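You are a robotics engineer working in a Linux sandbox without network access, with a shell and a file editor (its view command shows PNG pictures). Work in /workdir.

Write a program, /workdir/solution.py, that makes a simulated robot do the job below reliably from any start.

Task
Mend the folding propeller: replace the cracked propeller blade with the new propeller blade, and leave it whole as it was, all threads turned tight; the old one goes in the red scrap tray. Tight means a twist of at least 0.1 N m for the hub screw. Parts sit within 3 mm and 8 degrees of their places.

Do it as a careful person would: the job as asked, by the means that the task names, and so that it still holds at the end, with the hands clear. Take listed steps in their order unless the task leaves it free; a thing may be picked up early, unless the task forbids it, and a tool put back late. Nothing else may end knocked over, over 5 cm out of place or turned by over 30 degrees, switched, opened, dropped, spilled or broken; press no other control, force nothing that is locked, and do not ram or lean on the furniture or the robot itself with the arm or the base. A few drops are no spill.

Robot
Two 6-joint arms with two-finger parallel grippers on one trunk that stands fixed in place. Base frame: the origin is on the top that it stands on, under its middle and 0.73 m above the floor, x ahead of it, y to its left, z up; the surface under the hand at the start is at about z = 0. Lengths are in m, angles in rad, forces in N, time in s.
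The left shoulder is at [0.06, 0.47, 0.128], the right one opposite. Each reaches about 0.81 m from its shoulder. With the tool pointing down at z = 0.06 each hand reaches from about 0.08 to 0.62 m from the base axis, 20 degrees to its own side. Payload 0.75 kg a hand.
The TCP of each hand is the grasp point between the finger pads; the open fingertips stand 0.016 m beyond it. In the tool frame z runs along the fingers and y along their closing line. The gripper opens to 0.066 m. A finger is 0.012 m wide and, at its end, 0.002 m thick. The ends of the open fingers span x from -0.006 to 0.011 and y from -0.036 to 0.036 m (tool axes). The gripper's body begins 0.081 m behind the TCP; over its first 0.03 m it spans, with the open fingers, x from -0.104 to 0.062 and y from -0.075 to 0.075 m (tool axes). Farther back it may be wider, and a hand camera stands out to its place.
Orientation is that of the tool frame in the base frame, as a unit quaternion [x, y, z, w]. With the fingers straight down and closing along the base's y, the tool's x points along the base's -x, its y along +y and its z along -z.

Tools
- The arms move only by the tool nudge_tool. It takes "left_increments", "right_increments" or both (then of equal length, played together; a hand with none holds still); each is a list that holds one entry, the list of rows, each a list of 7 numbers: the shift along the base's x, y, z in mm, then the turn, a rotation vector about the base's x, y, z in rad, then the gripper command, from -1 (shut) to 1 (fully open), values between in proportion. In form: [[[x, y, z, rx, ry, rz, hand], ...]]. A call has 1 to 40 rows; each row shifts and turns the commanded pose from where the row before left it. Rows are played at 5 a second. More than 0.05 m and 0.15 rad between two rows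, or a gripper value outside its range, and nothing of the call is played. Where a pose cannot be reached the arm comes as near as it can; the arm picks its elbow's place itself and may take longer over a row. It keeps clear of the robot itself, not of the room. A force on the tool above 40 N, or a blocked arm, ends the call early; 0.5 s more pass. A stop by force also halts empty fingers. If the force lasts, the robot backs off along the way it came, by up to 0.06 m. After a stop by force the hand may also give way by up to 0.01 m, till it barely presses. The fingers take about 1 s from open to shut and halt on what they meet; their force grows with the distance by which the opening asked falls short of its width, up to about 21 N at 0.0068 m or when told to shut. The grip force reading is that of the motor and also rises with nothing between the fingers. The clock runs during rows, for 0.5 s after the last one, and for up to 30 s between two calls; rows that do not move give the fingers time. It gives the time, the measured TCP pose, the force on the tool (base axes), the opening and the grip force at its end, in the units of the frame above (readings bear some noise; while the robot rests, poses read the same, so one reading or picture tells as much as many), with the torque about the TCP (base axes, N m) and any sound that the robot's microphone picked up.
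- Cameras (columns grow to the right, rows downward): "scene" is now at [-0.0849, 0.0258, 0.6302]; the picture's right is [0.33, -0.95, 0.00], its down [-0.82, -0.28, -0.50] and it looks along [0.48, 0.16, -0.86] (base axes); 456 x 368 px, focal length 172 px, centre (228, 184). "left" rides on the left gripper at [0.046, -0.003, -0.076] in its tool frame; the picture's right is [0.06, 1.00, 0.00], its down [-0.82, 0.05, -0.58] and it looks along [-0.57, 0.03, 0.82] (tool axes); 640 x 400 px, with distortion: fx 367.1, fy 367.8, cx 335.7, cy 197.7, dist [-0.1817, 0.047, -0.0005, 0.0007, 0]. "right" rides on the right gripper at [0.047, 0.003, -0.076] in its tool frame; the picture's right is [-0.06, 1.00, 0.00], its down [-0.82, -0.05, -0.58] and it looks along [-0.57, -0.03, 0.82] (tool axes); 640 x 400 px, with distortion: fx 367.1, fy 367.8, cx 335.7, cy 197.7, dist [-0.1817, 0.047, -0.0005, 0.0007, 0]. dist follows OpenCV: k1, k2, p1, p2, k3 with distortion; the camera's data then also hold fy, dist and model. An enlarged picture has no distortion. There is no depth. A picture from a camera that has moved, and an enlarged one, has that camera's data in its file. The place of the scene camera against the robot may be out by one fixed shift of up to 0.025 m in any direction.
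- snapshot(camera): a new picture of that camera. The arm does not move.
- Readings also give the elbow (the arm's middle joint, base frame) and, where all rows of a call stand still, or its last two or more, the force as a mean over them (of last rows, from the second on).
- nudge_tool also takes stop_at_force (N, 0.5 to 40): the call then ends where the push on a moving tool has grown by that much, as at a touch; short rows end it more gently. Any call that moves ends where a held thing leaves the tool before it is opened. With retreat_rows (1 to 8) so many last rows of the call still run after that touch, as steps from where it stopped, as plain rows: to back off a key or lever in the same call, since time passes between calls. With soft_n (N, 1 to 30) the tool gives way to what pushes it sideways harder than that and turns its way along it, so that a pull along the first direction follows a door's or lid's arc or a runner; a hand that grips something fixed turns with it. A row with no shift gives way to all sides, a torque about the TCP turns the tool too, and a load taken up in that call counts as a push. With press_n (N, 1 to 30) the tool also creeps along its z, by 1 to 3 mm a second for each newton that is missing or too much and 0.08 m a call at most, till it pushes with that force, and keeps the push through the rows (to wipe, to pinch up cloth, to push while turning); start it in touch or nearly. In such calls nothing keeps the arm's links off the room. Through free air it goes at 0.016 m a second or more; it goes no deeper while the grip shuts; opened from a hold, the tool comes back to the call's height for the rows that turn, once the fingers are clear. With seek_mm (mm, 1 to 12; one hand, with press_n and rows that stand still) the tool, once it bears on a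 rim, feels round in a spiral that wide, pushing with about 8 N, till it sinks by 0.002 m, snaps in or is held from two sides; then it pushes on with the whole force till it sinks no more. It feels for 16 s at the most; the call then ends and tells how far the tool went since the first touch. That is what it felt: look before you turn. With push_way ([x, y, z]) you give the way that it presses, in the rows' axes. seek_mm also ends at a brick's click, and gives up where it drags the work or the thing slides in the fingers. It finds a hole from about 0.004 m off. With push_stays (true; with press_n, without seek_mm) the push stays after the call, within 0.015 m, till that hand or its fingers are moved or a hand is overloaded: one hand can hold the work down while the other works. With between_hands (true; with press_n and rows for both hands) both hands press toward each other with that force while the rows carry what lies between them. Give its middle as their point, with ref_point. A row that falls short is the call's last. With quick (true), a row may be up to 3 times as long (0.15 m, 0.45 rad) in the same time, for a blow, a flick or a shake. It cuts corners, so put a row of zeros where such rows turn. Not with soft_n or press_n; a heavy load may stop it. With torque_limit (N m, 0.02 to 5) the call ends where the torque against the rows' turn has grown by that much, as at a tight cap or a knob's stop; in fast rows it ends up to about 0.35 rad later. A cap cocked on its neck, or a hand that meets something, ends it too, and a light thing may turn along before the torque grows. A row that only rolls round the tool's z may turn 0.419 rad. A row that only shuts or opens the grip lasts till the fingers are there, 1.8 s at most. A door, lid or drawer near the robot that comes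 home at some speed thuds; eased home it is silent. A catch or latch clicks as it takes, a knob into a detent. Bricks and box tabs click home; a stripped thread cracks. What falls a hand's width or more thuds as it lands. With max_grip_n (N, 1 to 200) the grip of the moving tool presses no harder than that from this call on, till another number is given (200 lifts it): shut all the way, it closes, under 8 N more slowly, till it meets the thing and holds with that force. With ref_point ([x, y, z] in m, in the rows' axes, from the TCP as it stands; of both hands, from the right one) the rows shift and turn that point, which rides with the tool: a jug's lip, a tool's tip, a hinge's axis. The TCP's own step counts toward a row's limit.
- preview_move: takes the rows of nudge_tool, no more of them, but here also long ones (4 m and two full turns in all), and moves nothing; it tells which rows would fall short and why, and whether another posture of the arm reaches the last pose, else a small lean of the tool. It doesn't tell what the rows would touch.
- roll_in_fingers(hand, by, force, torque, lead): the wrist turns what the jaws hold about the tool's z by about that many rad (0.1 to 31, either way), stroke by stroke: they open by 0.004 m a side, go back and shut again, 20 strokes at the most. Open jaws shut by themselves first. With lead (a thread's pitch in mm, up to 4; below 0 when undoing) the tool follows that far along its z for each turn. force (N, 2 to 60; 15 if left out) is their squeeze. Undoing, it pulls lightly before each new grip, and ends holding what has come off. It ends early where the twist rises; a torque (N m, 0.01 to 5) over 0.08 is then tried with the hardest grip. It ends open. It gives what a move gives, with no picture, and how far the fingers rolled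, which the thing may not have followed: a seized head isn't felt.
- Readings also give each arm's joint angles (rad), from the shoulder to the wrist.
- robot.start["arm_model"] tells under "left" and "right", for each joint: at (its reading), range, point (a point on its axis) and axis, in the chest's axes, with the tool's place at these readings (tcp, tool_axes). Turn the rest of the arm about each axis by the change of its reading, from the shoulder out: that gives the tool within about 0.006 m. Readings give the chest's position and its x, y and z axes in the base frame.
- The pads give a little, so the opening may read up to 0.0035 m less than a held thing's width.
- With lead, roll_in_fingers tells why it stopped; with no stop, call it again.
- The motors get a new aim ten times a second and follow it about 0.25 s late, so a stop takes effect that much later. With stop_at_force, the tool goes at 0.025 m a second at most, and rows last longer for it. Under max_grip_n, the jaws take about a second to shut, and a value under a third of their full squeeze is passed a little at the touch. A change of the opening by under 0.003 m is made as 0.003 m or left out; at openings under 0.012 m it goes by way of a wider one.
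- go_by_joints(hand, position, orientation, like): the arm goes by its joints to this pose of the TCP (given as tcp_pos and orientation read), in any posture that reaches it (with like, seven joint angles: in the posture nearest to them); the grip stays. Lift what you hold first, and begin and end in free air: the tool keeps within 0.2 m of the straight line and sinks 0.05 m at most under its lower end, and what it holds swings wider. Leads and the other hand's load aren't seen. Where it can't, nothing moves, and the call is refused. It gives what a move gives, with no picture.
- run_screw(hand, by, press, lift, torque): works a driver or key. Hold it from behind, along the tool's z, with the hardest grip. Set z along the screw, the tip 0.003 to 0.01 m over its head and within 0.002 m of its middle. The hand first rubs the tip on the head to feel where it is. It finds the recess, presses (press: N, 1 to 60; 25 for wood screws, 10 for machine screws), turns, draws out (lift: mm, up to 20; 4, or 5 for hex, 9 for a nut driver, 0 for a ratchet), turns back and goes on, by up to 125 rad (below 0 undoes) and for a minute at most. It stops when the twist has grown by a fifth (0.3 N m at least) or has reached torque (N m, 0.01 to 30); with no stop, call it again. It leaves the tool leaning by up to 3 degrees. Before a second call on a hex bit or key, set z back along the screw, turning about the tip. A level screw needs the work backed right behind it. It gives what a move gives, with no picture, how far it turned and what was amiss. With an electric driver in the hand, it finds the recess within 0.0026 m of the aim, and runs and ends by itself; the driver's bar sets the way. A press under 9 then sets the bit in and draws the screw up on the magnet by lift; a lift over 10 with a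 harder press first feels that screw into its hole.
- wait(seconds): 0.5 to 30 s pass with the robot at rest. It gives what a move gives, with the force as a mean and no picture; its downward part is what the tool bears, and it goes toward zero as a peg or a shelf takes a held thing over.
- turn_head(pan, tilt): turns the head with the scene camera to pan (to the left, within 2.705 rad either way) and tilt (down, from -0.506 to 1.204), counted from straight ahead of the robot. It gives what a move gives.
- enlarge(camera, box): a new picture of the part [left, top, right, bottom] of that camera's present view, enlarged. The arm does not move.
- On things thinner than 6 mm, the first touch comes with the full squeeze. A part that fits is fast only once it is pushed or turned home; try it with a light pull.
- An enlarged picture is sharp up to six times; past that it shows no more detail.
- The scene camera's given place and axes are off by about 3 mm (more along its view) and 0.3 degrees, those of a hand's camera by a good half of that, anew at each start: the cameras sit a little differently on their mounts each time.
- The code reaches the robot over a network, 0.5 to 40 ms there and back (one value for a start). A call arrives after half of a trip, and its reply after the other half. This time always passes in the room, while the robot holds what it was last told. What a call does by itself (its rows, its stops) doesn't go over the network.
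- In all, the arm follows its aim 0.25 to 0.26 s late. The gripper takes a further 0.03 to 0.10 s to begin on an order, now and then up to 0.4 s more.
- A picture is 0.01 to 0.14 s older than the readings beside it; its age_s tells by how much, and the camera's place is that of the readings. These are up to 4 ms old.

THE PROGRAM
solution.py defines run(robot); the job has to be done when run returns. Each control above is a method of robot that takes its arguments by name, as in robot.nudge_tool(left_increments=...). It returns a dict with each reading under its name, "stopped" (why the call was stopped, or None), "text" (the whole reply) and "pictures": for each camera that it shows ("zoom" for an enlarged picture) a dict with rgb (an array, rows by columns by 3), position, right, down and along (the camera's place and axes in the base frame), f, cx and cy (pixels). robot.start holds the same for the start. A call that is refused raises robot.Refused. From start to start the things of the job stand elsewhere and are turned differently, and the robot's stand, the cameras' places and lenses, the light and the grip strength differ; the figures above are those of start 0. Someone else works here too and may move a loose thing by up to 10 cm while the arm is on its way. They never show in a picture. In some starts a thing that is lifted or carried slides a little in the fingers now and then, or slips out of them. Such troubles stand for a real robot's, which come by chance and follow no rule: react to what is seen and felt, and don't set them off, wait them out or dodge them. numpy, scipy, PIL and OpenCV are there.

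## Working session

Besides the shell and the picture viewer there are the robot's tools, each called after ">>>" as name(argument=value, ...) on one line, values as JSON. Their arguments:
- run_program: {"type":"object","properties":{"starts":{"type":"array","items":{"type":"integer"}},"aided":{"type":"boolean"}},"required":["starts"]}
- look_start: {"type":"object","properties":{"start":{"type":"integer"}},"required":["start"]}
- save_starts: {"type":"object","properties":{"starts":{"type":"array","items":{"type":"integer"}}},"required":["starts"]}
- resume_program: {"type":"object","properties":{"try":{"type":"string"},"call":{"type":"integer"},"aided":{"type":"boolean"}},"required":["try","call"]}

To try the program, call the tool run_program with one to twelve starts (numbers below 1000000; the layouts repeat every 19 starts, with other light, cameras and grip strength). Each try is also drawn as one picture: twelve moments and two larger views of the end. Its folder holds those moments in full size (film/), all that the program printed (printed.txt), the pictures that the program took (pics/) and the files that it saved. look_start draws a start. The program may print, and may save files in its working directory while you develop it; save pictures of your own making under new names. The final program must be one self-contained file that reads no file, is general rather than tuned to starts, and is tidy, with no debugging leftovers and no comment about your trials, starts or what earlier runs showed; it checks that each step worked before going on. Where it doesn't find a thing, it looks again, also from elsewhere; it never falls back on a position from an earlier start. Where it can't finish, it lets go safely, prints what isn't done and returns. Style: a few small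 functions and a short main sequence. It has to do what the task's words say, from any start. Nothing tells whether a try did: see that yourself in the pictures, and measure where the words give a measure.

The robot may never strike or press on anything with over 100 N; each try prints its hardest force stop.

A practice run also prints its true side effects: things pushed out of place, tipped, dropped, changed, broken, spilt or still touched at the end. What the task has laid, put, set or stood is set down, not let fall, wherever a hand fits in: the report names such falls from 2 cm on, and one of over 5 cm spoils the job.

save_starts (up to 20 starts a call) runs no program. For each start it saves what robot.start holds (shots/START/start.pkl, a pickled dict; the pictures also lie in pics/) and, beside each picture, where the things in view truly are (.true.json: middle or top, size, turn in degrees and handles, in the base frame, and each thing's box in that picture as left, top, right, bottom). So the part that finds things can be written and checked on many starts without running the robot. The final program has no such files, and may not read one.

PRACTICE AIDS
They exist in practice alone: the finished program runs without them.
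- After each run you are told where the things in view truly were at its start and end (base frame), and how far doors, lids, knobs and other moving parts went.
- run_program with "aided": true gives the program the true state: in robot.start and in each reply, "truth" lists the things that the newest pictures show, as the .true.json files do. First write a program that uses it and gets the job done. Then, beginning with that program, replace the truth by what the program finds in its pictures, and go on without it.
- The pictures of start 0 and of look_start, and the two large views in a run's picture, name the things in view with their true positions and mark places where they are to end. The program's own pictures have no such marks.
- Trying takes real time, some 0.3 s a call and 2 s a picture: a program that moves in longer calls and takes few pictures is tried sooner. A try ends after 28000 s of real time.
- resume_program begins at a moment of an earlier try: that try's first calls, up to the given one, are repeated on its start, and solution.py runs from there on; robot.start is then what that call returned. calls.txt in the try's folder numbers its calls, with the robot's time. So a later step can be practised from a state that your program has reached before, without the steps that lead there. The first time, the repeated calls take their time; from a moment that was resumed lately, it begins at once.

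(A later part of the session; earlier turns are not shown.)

>>> run_program(starts=[5,24,21,18,26,3,16,12], aided=true)

```text
start 5: the program ran to its end; ended at 72 s after 80 calls; force stops 0; side effects: none; picture: runs/092_start5/film.png
truly, at the start (base frame, m): propeller blade middle [0.305, 0.046, 0.067], turned 90.0 degrees; propeller blade middle [0.061, 0.144, 0.005], turned 33.0 degrees; hub plate middle [0.305, -0.05, 0.08], turned -90.0 degrees; spinner cap middle [0.305, -0.05, 0.094], turned -90.0 degrees; cracked propeller blade middle [0.305, -0.146, 0.067], turned -90.0 degrees; scrap top [0.42, 0.17, 0.004], turned -90.0 degrees; screw block middle [0.402, -0.201, 0.004], turned -113.0 degrees; red scrap tray middle [0.42, 0.17, 0.011], turned -90.0 degrees; cross screwdriver middle [0.134, -0.133, 0.015], turned 118.0 degrees; propeller leaflet middle [0.594, -0.029, 0.133], turned -90.0 degrees; camera lens middle [0.41, 0.405, 0.015], turned -90.0 degrees; lens cap middle [0.225, 0.405, 0.006], turned -90.0 degrees; gimbal yoke middle [0.57, -0.38, 0.033], turned -92.0 degrees; large silver thumb nut middle [0.225, 0.48, 0.007], turned -90.0 degrees
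truly, at the end (base frame, m): propeller blade middle [0.305, 0.046, 0.067], turned 90.0 degrees; propeller blade middle [0.232, 0.079, 0.005], turned 68.0 degrees; spinner cap middle [0.305, -0.05, 0.094], turned -90.0 degrees; cracked propeller blade middle [0.305, -0.146, 0.067], turned -90.0 degrees; scrap top [0.42, 0.17, 0.004], turned -90.0 degrees; red scrap tray middle [0.42, 0.17, 0.011], turned -90.0 degrees; screw block middle [0.402, -0.201, 0.004], turned -113.0 degrees; cross screwdriver middle [0.134, -0.133, 0.015], turned 118.0 degrees; lens cap middle [0.225, 0.405, 0.006], turned -90.0 degrees; gimbal yoke middle [0.57, -0.38, 0.033], turned -92.0 degrees; large silver thumb nut middle [0.225, 0.48, 0.007], turned -90.0 degrees; propeller leaflet middle [0.594, -0.029, 0.133], turned -90.0 degrees
CRASH Refused('row 1 steps farther than a row can; nothing moved')

start 24: the program ran to its end; ended at 72 s after 80 calls; force stops 0; side effects: none; picture: runs/092_start24/film.png
truly, at the start (base frame, m): propeller blade middle [0.305, 0.046, 0.067], turned 90.0 degrees; propeller blade middle [0.061, 0.144, 0.005], turned 33.0 degrees; hub plate middle [0.305, -0.05, 0.08], turned -90.0 degrees; spinner cap middle [0.305, -0.05, 0.094], turned -90.0 degrees; cracked propeller blade middle [0.305, -0.146, 0.067], turned -90.0 degrees; scrap top [0.42, 0.17, 0.004], turned -90.0 degrees; screw block middle [0.402, -0.201, 0.004], turned -113.0 degrees; cross screwdriver middle [0.134, -0.133, 0.015], turned 118.0 degrees; propeller leaflet middle [0.594, -0.029, 0.133], turned -90.0 degrees; red scrap tray middle [0.42, 0.17, 0.011], turned -90.0 degrees; gimbal yoke middle [0.57, -0.38, 0.033], turned -92.0 degrees;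 lens cap middle [0.225, 0.405, 0.006], turned -90.0 degrees
truly, at the end (base frame, m): propeller blade middle [0.305, 0.046, 0.067], turned 90.0 degrees; propeller blade middle [0.229, 0.085, 0.005], turned 71.0 degrees; spinner cap middle [0.305, -0.05, 0.094], turned -90.0 degrees; cracked propeller blade middle [0.305, -0.146, 0.067], turned -90.0 degrees; scrap top [0.42, 0.17, 0.004], turned -90.0 degrees; red scrap tray middle [0.42, 0.17, 0.011], turned -90.0 degrees; screw block middle [0.402, -0.201, 0.004], turned -113.0 degrees; lens cap middle [0.225, 0.405, 0.006], turned -90.0 degrees; cross screwdriver middle [0.134, -0.133, 0.015], turned 118.0 degrees; gimbal yoke middle [0.57, -0.38, 0.033], turned -92.0 degrees; large silver thumb nut middle [0.225, 0.48, 0.007], turned -90.0 degrees; propeller leaflet middle [0.594, -0.029, 0.133], turned -90.0 degrees; pan motor middle [0.225, 0.555, 0.01], turned -90.0 degrees
CRASH Refused('row 1 steps farther than a row can; nothing moved')

start 21: the program ran to its end; ended at 102 s after 96 calls; force stops 0; side effects: pr blade1 is still touched; picture: runs/092_start21/film.png
truly, at the start (base frame, m): propeller blade middle [0.355, 0.046, 0.067], turned 90.0 degrees; propeller blade middle [0.185, 0.082, 0.005], turned 171.0 degrees; hub plate middle [0.355, -0.05, 0.08], turned -90.0 degrees; spinner cap middle [0.355, -0.05, 0.094], turned -90.0 degrees; cracked propeller blade middle [0.355, -0.146, 0.067], turned -90.0 degrees; scrap top [0.47, 0.17, 0.004], turned -90.0 degrees; red scrap tray middle [0.47, 0.17, 0.011], turned -90.0 degrees; screw block middle [0.455, -0.158, 0.004], turned -113.0 degrees; cross screwdriver middle [0.377, -0.308, 0.015], turned 45.0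 degrees; lens cap middle [0.275, 0.405, 0.006], turned -90.0 degrees; propeller leaflet middle [0.626, -0.075, 0.133], turned -90.0 degrees; camera lens middle [0.46, 0.405, 0.015], turned -90.0 degrees; large silver thumb nut middle [0.275, 0.48, 0.007], turned -90.0 degrees
truly, at the end (base frame, m): propeller blade middle [0.355, 0.046, 0.067], turned 90.0 degrees; propeller blade middle [0.185, -0.057, 0.142], turned -134.0 degrees; hub plate middle [0.355, -0.05, 0.08], turned -90.0 degrees; spinner cap middle [0.355, -0.05, 0.094], turned -90.0 degrees; cracked propeller blade middle [0.355, -0.146, 0.067], turned -90.0 degrees; scrap top [0.47, 0.17, 0.004], turned -90.0 degrees; lens cap middle [0.275, 0.405, 0.006], turned -90.0 degrees; large silver thumb nut middle [0.275, 0.48, 0.007], turned -90.0 degrees; camera lens middle [0.46, 0.405, 0.015], turned -90.0 degrees; screw block middle [0.455, -0.158, 0.004], turned -113.0 degrees; pan motor middle [0.275, 0.555, 0.01], turned -90.0 degrees; red scrap tray middle [0.47, 0.17, 0.011], turned -90.0 degrees; survey camera middle [0.46, 0.515, 0.022], turned -90.0 degrees; cross screwdriver middle [0.377, -0.308, 0.015], turned 45.0 degrees; propeller leaflet middle [0.626, -0.075, 0.133], turned -90.0 degrees; gimbal mounting plate middle [0.36, 0.68, 0.024], turned -90.0 degrees
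CRASH Refused('row 1 steps farther than a row can; nothing moved')

start 18: the program ran to its end; ended at 106 s after 99 calls; force stops 0; side effects: pr blade1 is still touched; picture: runs/092_start18/film.png
truly, at the start (base frame, m): propeller blade middle [0.305, -0.004, 0.067], turned 90.0 degrees; propeller blade middle [0.186, 0.161, 0.005], turned 144.0 degrees; hub plate middle [0.305, -0.1, 0.08], turned -90.0 degrees; spinner cap middle [0.305, -0.1, 0.094], turned -90.0 degrees; cracked propeller blade middle [0.305, -0.196, 0.067], turned -90.0 degrees; scrap top [0.42, 0.12, 0.004], turned -90.0 degrees; red scrap tray middle [0.42, 0.12, 0.011], turned -90.0 degrees; screw block middle [0.406, -0.13, 0.004], turned -117.0 degrees; propeller leaflet middle [0.594, -0.055, 0.133], turned -90.0 degrees; cross screwdriver middle [0.11, -0.225, 0.015], turned 91.0 degrees; camera lens middle [0.41, 0.355, 0.015], turned -90.0 degrees; lens cap middle [0.225, 0.355, 0.006], turned -90.0 degrees; gimbal yoke middle [0.57, -0.43, 0.033], turned -92.0 degrees; large silver thumb nut middle [0.225, 0.43, 0.007], turned -90.0 degrees
truly, at the end (base frame, m): propeller blade middle [0.305, -0.004, 0.067], turned 90.0 degrees; propeller blade middle [0.156, 0.043, 0.14], turned 150.0 degrees; spinner cap middle [0.305, -0.1, 0.094], turned -90.0 degrees; cracked propeller blade middle [0.305, -0.196, 0.067], turned -90.0 degrees; scrap top [0.42, 0.12, 0.004], turned -90.0 degrees; lens cap middle [0.225, 0.355, 0.006], turned -90.0 degrees; camera lens middle [0.41, 0.355, 0.015], turned -90.0 degrees; large silver thumb nut middle [0.225, 0.43, 0.007], turned -90.0 degrees; survey camera middle [0.41, 0.465, 0.022], turned -90.0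 degrees; screw block middle [0.406, -0.13, 0.004], turned -117.0 degrees; red scrap tray middle [0.42, 0.12, 0.011], turned -90.0 degrees; pan motor middle [0.225, 0.505, 0.01], turned -90.0 degrees; cross screwdriver middle [0.11, -0.225, 0.015], turned 91.0 degrees; gimbal mounting plate middle [0.31, 0.63, 0.024], turned -90.0 degrees; propeller leaflet middle [0.594, -0.055, 0.133], turned -90.0 degrees; gimbal leaflet middle [0.58, 0.63, 0.133], turned -90.0 degrees
CRASH Refused('row 1 steps farther than a row can; nothing moved')

start 26: the program ran to its end; ended at 168 s after 141 calls; force stops 0; side effects: pr blade1 is still touched; picture: runs/092_start26/film.png
truly, at the start (base frame, m): propeller blade middle [0.355, 0.046, 0.067], turned 90.0 degrees; propeller blade middle [0.173, 0.041, 0.005], turned -155.0 degrees; hub plate middle [0.355, -0.05, 0.08], turned -90.0 degrees; spinner cap middle [0.355, -0.05, 0.094], turned -90.0 degrees; cracked propeller blade middle [0.355, -0.146, 0.067], turned -90.0 degrees; scrap top [0.47, 0.17, 0.004], turned -90.0 degrees; cross screwdriver middle [0.175, -0.215, 0.015], turned 52.0 degrees; screw block middle [0.459, -0.202, 0.004], turned -72.0 degrees; red scrap tray middle [0.47, 0.17, 0.011], turned -90.0 degrees; lens cap middle [0.275, 0.405, 0.006], turned -90.0 degrees; propeller leaflet middle [0.637, -0.043, 0.133], turned -91.0 degrees; camera lens middle [0.46, 0.405, 0.015], turned -90.0 degrees; large silver thumb nut middle [0.275, 0.48, 0.007], turned -90.0 degrees; gimbal yoke middle [0.62, -0.38, 0.033], turned -92.0 degrees
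truly, at the end (base frame, m): propeller blade middle [0.355, 0.046, 0.067], turned 90.0 degrees; propeller blade middle [0.165, 0.056, 0.141], turned 135.0 degrees; spinner cap middle [0.355, -0.05, 0.094], turned -90.0 degrees; cracked propeller blade middle [0.355, -0.146, 0.067], turned -90.0 degrees; scrap top [0.47, 0.17, 0.004], turned -90.0 degrees; lens cap middle [0.275, 0.405, 0.006], turned -90.0 degrees; large silver thumb nut middle [0.275, 0.48, 0.007], turned -90.0 degrees; camera lens middle [0.46, 0.405, 0.015], turned -90.0 degrees; cross screwdriver middle [0.175, -0.215, 0.015], turned 52.0 degrees; pan motor middle [0.275, 0.555, 0.01], turned -90.0 degrees; survey camera middle [0.46, 0.515, 0.022], turned -90.0 degrees; red scrap tray middle [0.47, 0.17, 0.011], turned -90.0 degrees; gimbal mounting plate middle [0.36, 0.68, 0.024], turned -90.0 degrees; propeller leaflet middle [0.637, -0.043, 0.133], turned -91.0 degrees
Trying again: the new blade is not where it was
CRASH Refused('row 1 steps farther than a row can; nothing moved')

start 3: the program ran to its end; ended at 225 s after 179 calls; force stops 0; side effects: pr blade1 is still touched; picture: runs/092_start3/film.png
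truly, at the start (base frame, m): propeller blade middle [0.255, 0.046, 0.067], turned 90.0 degrees; propeller blade middle [0.19, 0.233, 0.005], turned -125.0 degrees; hub plate middle [0.255, -0.05, 0.08], turned -90.0 degrees; spinner cap middle [0.255, -0.05, 0.094], turned -90.0 degrees; cracked propeller blade middle [0.255, -0.146, 0.067], turned -90.0 degrees; scrap top [0.347, 0.028, 0.004], turned -89.0 degrees; propeller leaflet middle [0.519, 0.016, 0.133], turned -92.0 degrees; red scrap tray middle [0.347, 0.028, 0.011], turned -89.0 degrees; screw block middle [0.347, -0.211, 0.004], turned -62.0 degrees; cross screwdriver middle [0.115, -0.156, 0.015], turned 61.0 degrees; camera lens middle [0.36, 0.405, 0.015], turned -90.0 degrees; gimbal yoke middle [0.52, -0.38, 0.033], turned -92.0 degrees; lens cap middle [0.175, 0.405, 0.006], turned -90.0 degrees
truly, at the end (base frame, m): propeller blade middle [0.255, 0.046, 0.067], turned 90.0 degrees; propeller blade middle [0.17, -0.131, 0.142], turned 75.0 degrees; hub plate middle [0.255, -0.05, 0.08], turned -90.0 degrees; spinner cap middle [0.255, -0.05, 0.094], turned -90.0 degrees; cracked propeller blade middle [0.255, -0.146, 0.067], turned -90.0 degrees; scrap top [0.347, 0.028, 0.004], turned -89.0 degrees; cross screwdriver middle [0.115, -0.156, 0.015], turned 61.0 degrees; camera lens middle [0.36, 0.405, 0.015], turned -90.0 degrees; screw block middle [0.347, -0.211, 0.004], turned -62.0 degrees; lens cap middle [0.175, 0.405, 0.006], turned -90.0 degrees; survey camera middle [0.36, 0.515, 0.022], turned -90.0 degrees; large silver thumb nut middle [0.175, 0.48, 0.007], turned -90.0 degrees; pan motor middle [0.175, 0.555, 0.01], turned -90.0 degrees; red scrap tray middle [0.347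, 0.028, 0.011], turned -89.0 degrees; propeller leaflet middle [0.519, 0.016, 0.133], turned -92.0 degrees; gimbal mounting plate middle [0.26, 0.68, 0.024], turned -90.0 degrees
CRASH Refused('row 1 steps farther than a row can; nothing moved')

start 16: the program ran to its end; ended at 61 s after 71 calls; force stops 0; side effects: pr blade1 is still touched; picture: runs/092_start16/film.png
truly, at the start (base frame, m): propeller blade middle [0.355, 0.046, 0.067], turned 90.0 degrees; propeller blade middle [0.175, 0.003, 0.005], turned -171.0 degrees; hub plate middle [0.355, -0.05, 0.08], turned -90.0 degrees; spinner cap middle [0.355, -0.05, 0.094], turned -90.0 degrees; cracked propeller blade middle [0.355, -0.146, 0.067], turned -90.0 degrees; scrap top [0.424, 0.05, 0.004], turned -90.0 degrees; screw block middle [0.433, -0.214, 0.004], turned -109.0 degrees; cross screwdriver middle [0.229, -0.258, 0.015], turned 85.0 degrees; red scrap tray middle [0.424, 0.05, 0.011], turned -90.0 degrees; gimbal yoke middle [0.62, -0.38, 0.033], turned -92.0 degrees; propeller leaflet middle [0.626, 0.082, 0.133], turned -86.0 degrees; lens cap middle [0.275, 0.405, 0.006], turned -90.0 degrees
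truly, at the end (base frame, m): propeller blade middle [0.355, 0.046, 0.067], turned 90.0 degrees; propeller blade middle [0.175, 0.002, 0.14], turned -169.0 degrees; hub plate middle [0.355, -0.05, 0.08], turned -90.0 degrees; spinner cap middle [0.355, -0.05, 0.094], turned -90.0 degrees; cracked propeller blade middle [0.355, -0.146, 0.067], turned -90.0 degrees; scrap top [0.424, 0.05, 0.004], turned -90.0 degrees; lens cap middle [0.275, 0.405, 0.006], turned -90.0 degrees; red scrap tray middle [0.424, 0.05, 0.011], turned -90.0 degrees; large silver thumb nut middle [0.275, 0.48, 0.007], turned -90.0 degrees; camera lens middle [0.46, 0.405, 0.015], turned -90.0 degrees; pan motor middle [0.275, 0.555, 0.01], turned -90.0 degrees; survey camera middle [0.46, 0.515, 0.022], turned -90.0 degrees; cross screwdriver middle [0.229, -0.258, 0.015], turned 85.0 degrees; screw block middle [0.433, -0.214, 0.004], turned -109.0 degrees; propeller leaflet middle [0.626, 0.082, 0.133], turned -86.0 degrees; gimbal mounting plate middle [0.36, 0.68, 0.024], turned -90.0 degrees
CRASH Refused('row 1 steps farther than a row can; nothing moved')

start 12: the program ran to its end; ended at 174 s after 153 calls; force stops 0; side effects: pr blade1 is still touched; picture: runs/092_start12/film.png
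truly, at the start (base frame, m): propeller blade middle [0.305, 0.046, 0.067], turned 90.0 degrees; propeller blade middle [0.156, 0.084, 0.005], turned -91.0 degrees; hub plate middle [0.305, -0.05, 0.08], turned -90.0 degrees; spinner cap middle [0.305, -0.05, 0.094], turned -90.0 degrees; cracked propeller blade middle [0.305, -0.146, 0.067], turned -90.0 degrees; scrap top [0.42, 0.17, 0.004], turned -90.0 degrees; red scrap tray middle [0.42, 0.17, 0.011], turned -90.0 degrees; screw block middle [0.429, -0.169, 0.004], turned -122.0 degrees; cross screwdriver middle [0.127, -0.152, 0.015], turned 92.0 degrees; propeller leaflet middle [0.59, -0.051, 0.133], turned -91.0 degrees; camera lens middle [0.41, 0.405, 0.015], turned -90.0 degrees; lens cap middle [0.225, 0.405, 0.006], turned -90.0 degrees; gimbal yoke middle [0.57, -0.38, 0.033], turned -92.0 degrees
truly, at the end (base frame, m): propeller blade middle [0.305, 0.046, 0.067], turned 90.0 degrees; propeller blade middle [0.224, 0.134, 0.144], turned 90.0 degrees; spinner cap middle [0.305, -0.05, 0.094], turned -90.0 degrees; cracked propeller blade middle [0.305, -0.146, 0.067], turned -90.0 degrees; scrap top [0.42, 0.17, 0.004], turned -90.0 degrees; lens cap middle [0.225, 0.405, 0.006], turned -90.0 degrees; camera lens middle [0.41, 0.405, 0.015], turned -90.0 degrees; large silver thumb nut middle [0.225, 0.48, 0.007], turned -90.0 degrees; red scrap tray middle [0.42, 0.17, 0.011], turned -90.0 degrees; cross screwdriver middle [0.127, -0.152, 0.015], turned 92.0 degrees; survey camera middle [0.41, 0.515, 0.022], turned -90.0 degrees; pan motor middle [0.225, 0.555, 0.01], turned -90.0 degrees; propeller leaflet middle [0.59, -0.051, 0.133], turned -91.0 degrees; gimbal mounting plate middle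 [0.31, 0.68, 0.024], turned -90.0 degrees
CRASH Refused('row 1 steps farther than a row can; nothing moved')
```

```bash
cd /workdir; W=200 ./lg 092 5 | tail -32 | grep -v '^ *[\^~]' | cut -c1-200 | head -26; for s in 26 3 12; do echo -- $s; W=170 ./lg 092 $s 'DROP|FOUND|CLOSE|Trying|propped|locate new|BROUGHT|False|!!'; done
```

```text
 if not any(locate(bench, thing, view, radius) for view in views_round(bench, thing.pose[:3, 3])):
 File "solution.py", line 839, in <genexpr>
 if not any(locate(bench, thing, view, radius) for view in views_round(bench, thing.pose[:3, 3])):
 File "solution.py", line 792, in views_round
 yield overview(bench)
 File "solution.py", line 786, in overview
 park(*bench.arms)
 File "solution.py", line 743, in park
 travel(arm, PARKED[arm.side])
 File "solution.py", line 737, in travel
 arm.swing(overhead(T))
 File "solution.py", line 581, in swing
 stop = self.play(qs[1:])
 File "solution.py", line 540, in play
 stop = self.send(aims + aims[-1:] + [qs[-1] + self.sag])
 File "solution.py", line 502, in send
 stop = self.take(self.robot.nudge_tool(**{self.side + '_increments': [rows]}, **options))['stopped']
 File "solution.py", line 1445, in g
 r=f(**a)
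Refused: row 1 steps farther than a row can; nothing moved
-- 26
locate new blade 0.81 [ 228. 60. 0. -0. -0. -153.9]
CLOSE True est [167. 38. 5.] 0.1 -0. -0. -0. ] [(173, 41, 5, -155, 0)]
BROUGHT [(271, -73, 5, -75, 0)] 76.5
 fit21 new blade False 1 179 rel [ 0. -0. -0. -0. -0. -0.] at [248.6 -2.6 0. -0. -0. -75.3]
CLOSE False est [268. -78. 5.] 0. -0. -0. -0. ] [(289, -10, 5, -69, 0)]
Trying again: the new blade is not where it was
locate new blade 0.94 [254.6 57.4 0. 0. 0. -69.7]
CLOSE True est [281. -13. 5.] 0.1 -0. -0. 0. ] [(289, -10, 5, -69, 0)]
CLOSE True est [163. 53. 5.] 0. 0. 0. 0. ] [(165, 58, 5, 135, 0)]
-- 3
locate new blade 0.98 [ 232. 288. 0. -0. -0. -125.9]
CLOSE True est [194. 232. 5.] 0. 0. -0. -0. ] [(190, 233, 5, -125, 0)]
CLOSE True est [107. 67. 5.] 0. 0. -0. -0. ] [(102, 69, 5, 165, 0)]
BROUGHT [(180, -269, 5, -90, 0)] 127.4
CLOSE True est [ 179. -270. 5.] -0. -0. 0. ] [(180, -269, 5, -90, 0)]
 !! right t152.2 thud
DROP blade 0.17 [ 200. -154. 138.] [(190, -249, 5, -90, 0)]
locate new blade 0.98 [ 189. -172.3 0. 0. 0. -89.8]
FOUND [ 189. -251. 5.] -90.0
CLOSE True est [ 190. -250. 5.] -0. -0. 0. ] [(190, -249, 5, -90, 0)]
CLOSE True est [ 171. -133. 5.] -0. 0. -0. ] [(170, -132, 5, 75, 0)]
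-- 12
locate new blade 1.00 [160. 168. 0. 0. 0. -89.8]
CLOSE True est [156. 85. 5.] 0. 0. -0. -0. ] [(156, 84, 5, -91, 0)]
BROUGHT [(209, -80, 5, -90, 0)] 71.6
CLOSE True est [211. -80. 5.] 0.1 0. -0. -0. ] [(209, -80, 5, -90, 0)]
 !! right t97.5 thud
DROP blade 0.24 [248. -23. 132.] [(230, -88, 5, -89, 0)]
locate new blade 1.00 [226.8 -10.9 0. 0. 0. -89.8]
FOUND [228. -88. 5.] -89.0
CLOSE True est [231. -87. 5.] 0. -0. -0. 0. ] [(230, -88, 5, -89, 0)]
CLOSE True est [229. 131. 5.] 0. -0. 0. -0. ] [(225, 131, 5, 91, 0)]
```

```bash
cd /workdir && for s in 5 24; do W=220 ./lg 092 $s | grep -A8 'on edge' | grep -v agree;  W=220 ./lg 092 $s | grep -A2 '^edge' ; done
```

```text
on edge new blade left 4 to [228. 0. 0. -15.7 -15.7 89. ] 1
CLOSE True est [ 58. 147. 5.] 0.1 0. -0. 0. ] [(61, 144, 5, 33, 0)]
edge l t54 [ 0.6 -0.3 13.3 -0.4 -0.1 -0.2] F [-1.5 2. -3.4] gap 1.6 
[(305, 46, 67, 90, 0), (62, 144, 18, 30, 77), (305, -146, 67, -90, 0)]
edge down l t65 [-2. 1.4 19.1 1.2 0.2 -2.5] F [-0.5 -1.1 4.5] gap 1.6 
[(305, 46, 67, 90, 0), (227, 79, 24, 84, 58), (305, -146, 67, -90, 0)]
edge l t54 [ 0.6 -0.3 13.3 -0.4 -0.1 -0.2] F [-1.5 2. -3.4] gap 1.6 
[(305, 46, 67, 90, 0), (62, 144, 18, 30, 77), (305, -146, 67, -90, 0)]
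edge down l t65 [-2. 1.4 19.1 1.2 0.2 -2.5] F [-0.5 -1.1 4.5] gap 1.6 
[(305, 46, 67, 90, 0), (227, 79, 24, 84, 58), (305, -146, 67, -90, 0)]
Traceback (most recent call last):
on edge new blade left 4 to [220. 0. 0. -15.7 -15.7 89. ] 1
CLOSE True est [ 54. 148. 5.] 0.1 0. -0. 0. ] [(61, 144, 5, 33, 0)]
edge l t54 [ 0.8 -0.6 13.5 -0.4 -0.1 0.2] F [-1.3 0.6 -0.8] gap 1.5 
[(305, 46, 67, 90, 0), (62, 144, 17, 30, 77), (305, -146, 67, -90, 0)]
edge down l t66 [-1.4 6.1 14.7 2.1 1. -2.4] F [-0.7 2. 1.6] gap 1.5 
[(305, 46, 67, 90, 0), (224, 85, 17, 84, 59), (305, -146, 67, -90, 0)]
edge l t54 [ 0.8 -0.6 13.5 -0.4 -0.1 0.2] F [-1.3 0.6 -0.8] gap 1.5 
[(305, 46, 67, 90, 0), (62, 144, 17, 30, 77), (305, -146, 67, -90, 0)]
edge down l t66 [-1.4 6.1 14.7 2.1 1. -2.4] F [-0.7 2. 1.6] gap 1.5 
[(305, 46, 67, 90, 0), (224, 85, 17, 84, 59), (305, -146, 67, -90, 0)]
Traceback (most recent call last):
```

```bash
cd /workdir && ls && wc -l core.py models.py job.py dev.py e.py
```

```text
core.py
core_v1.py
core_v3.py
dev.py
drv.py
e.py
e_drv.py
e_fing.py
e_full.py
fin
job.py
job_v1.py
job_v2.py
job_v3.py
layouts.pkl
lg
lib0.py
lib1.py
lib2.py
mk
models.py
models_v3.py
pics
runs
shots
solution.py
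start0
t1.py
t2.py
t3.py
tools
  613 core.py
   49 models.py
  727 job.py
   98 dev.py
   41 e.py
 1528 total
```

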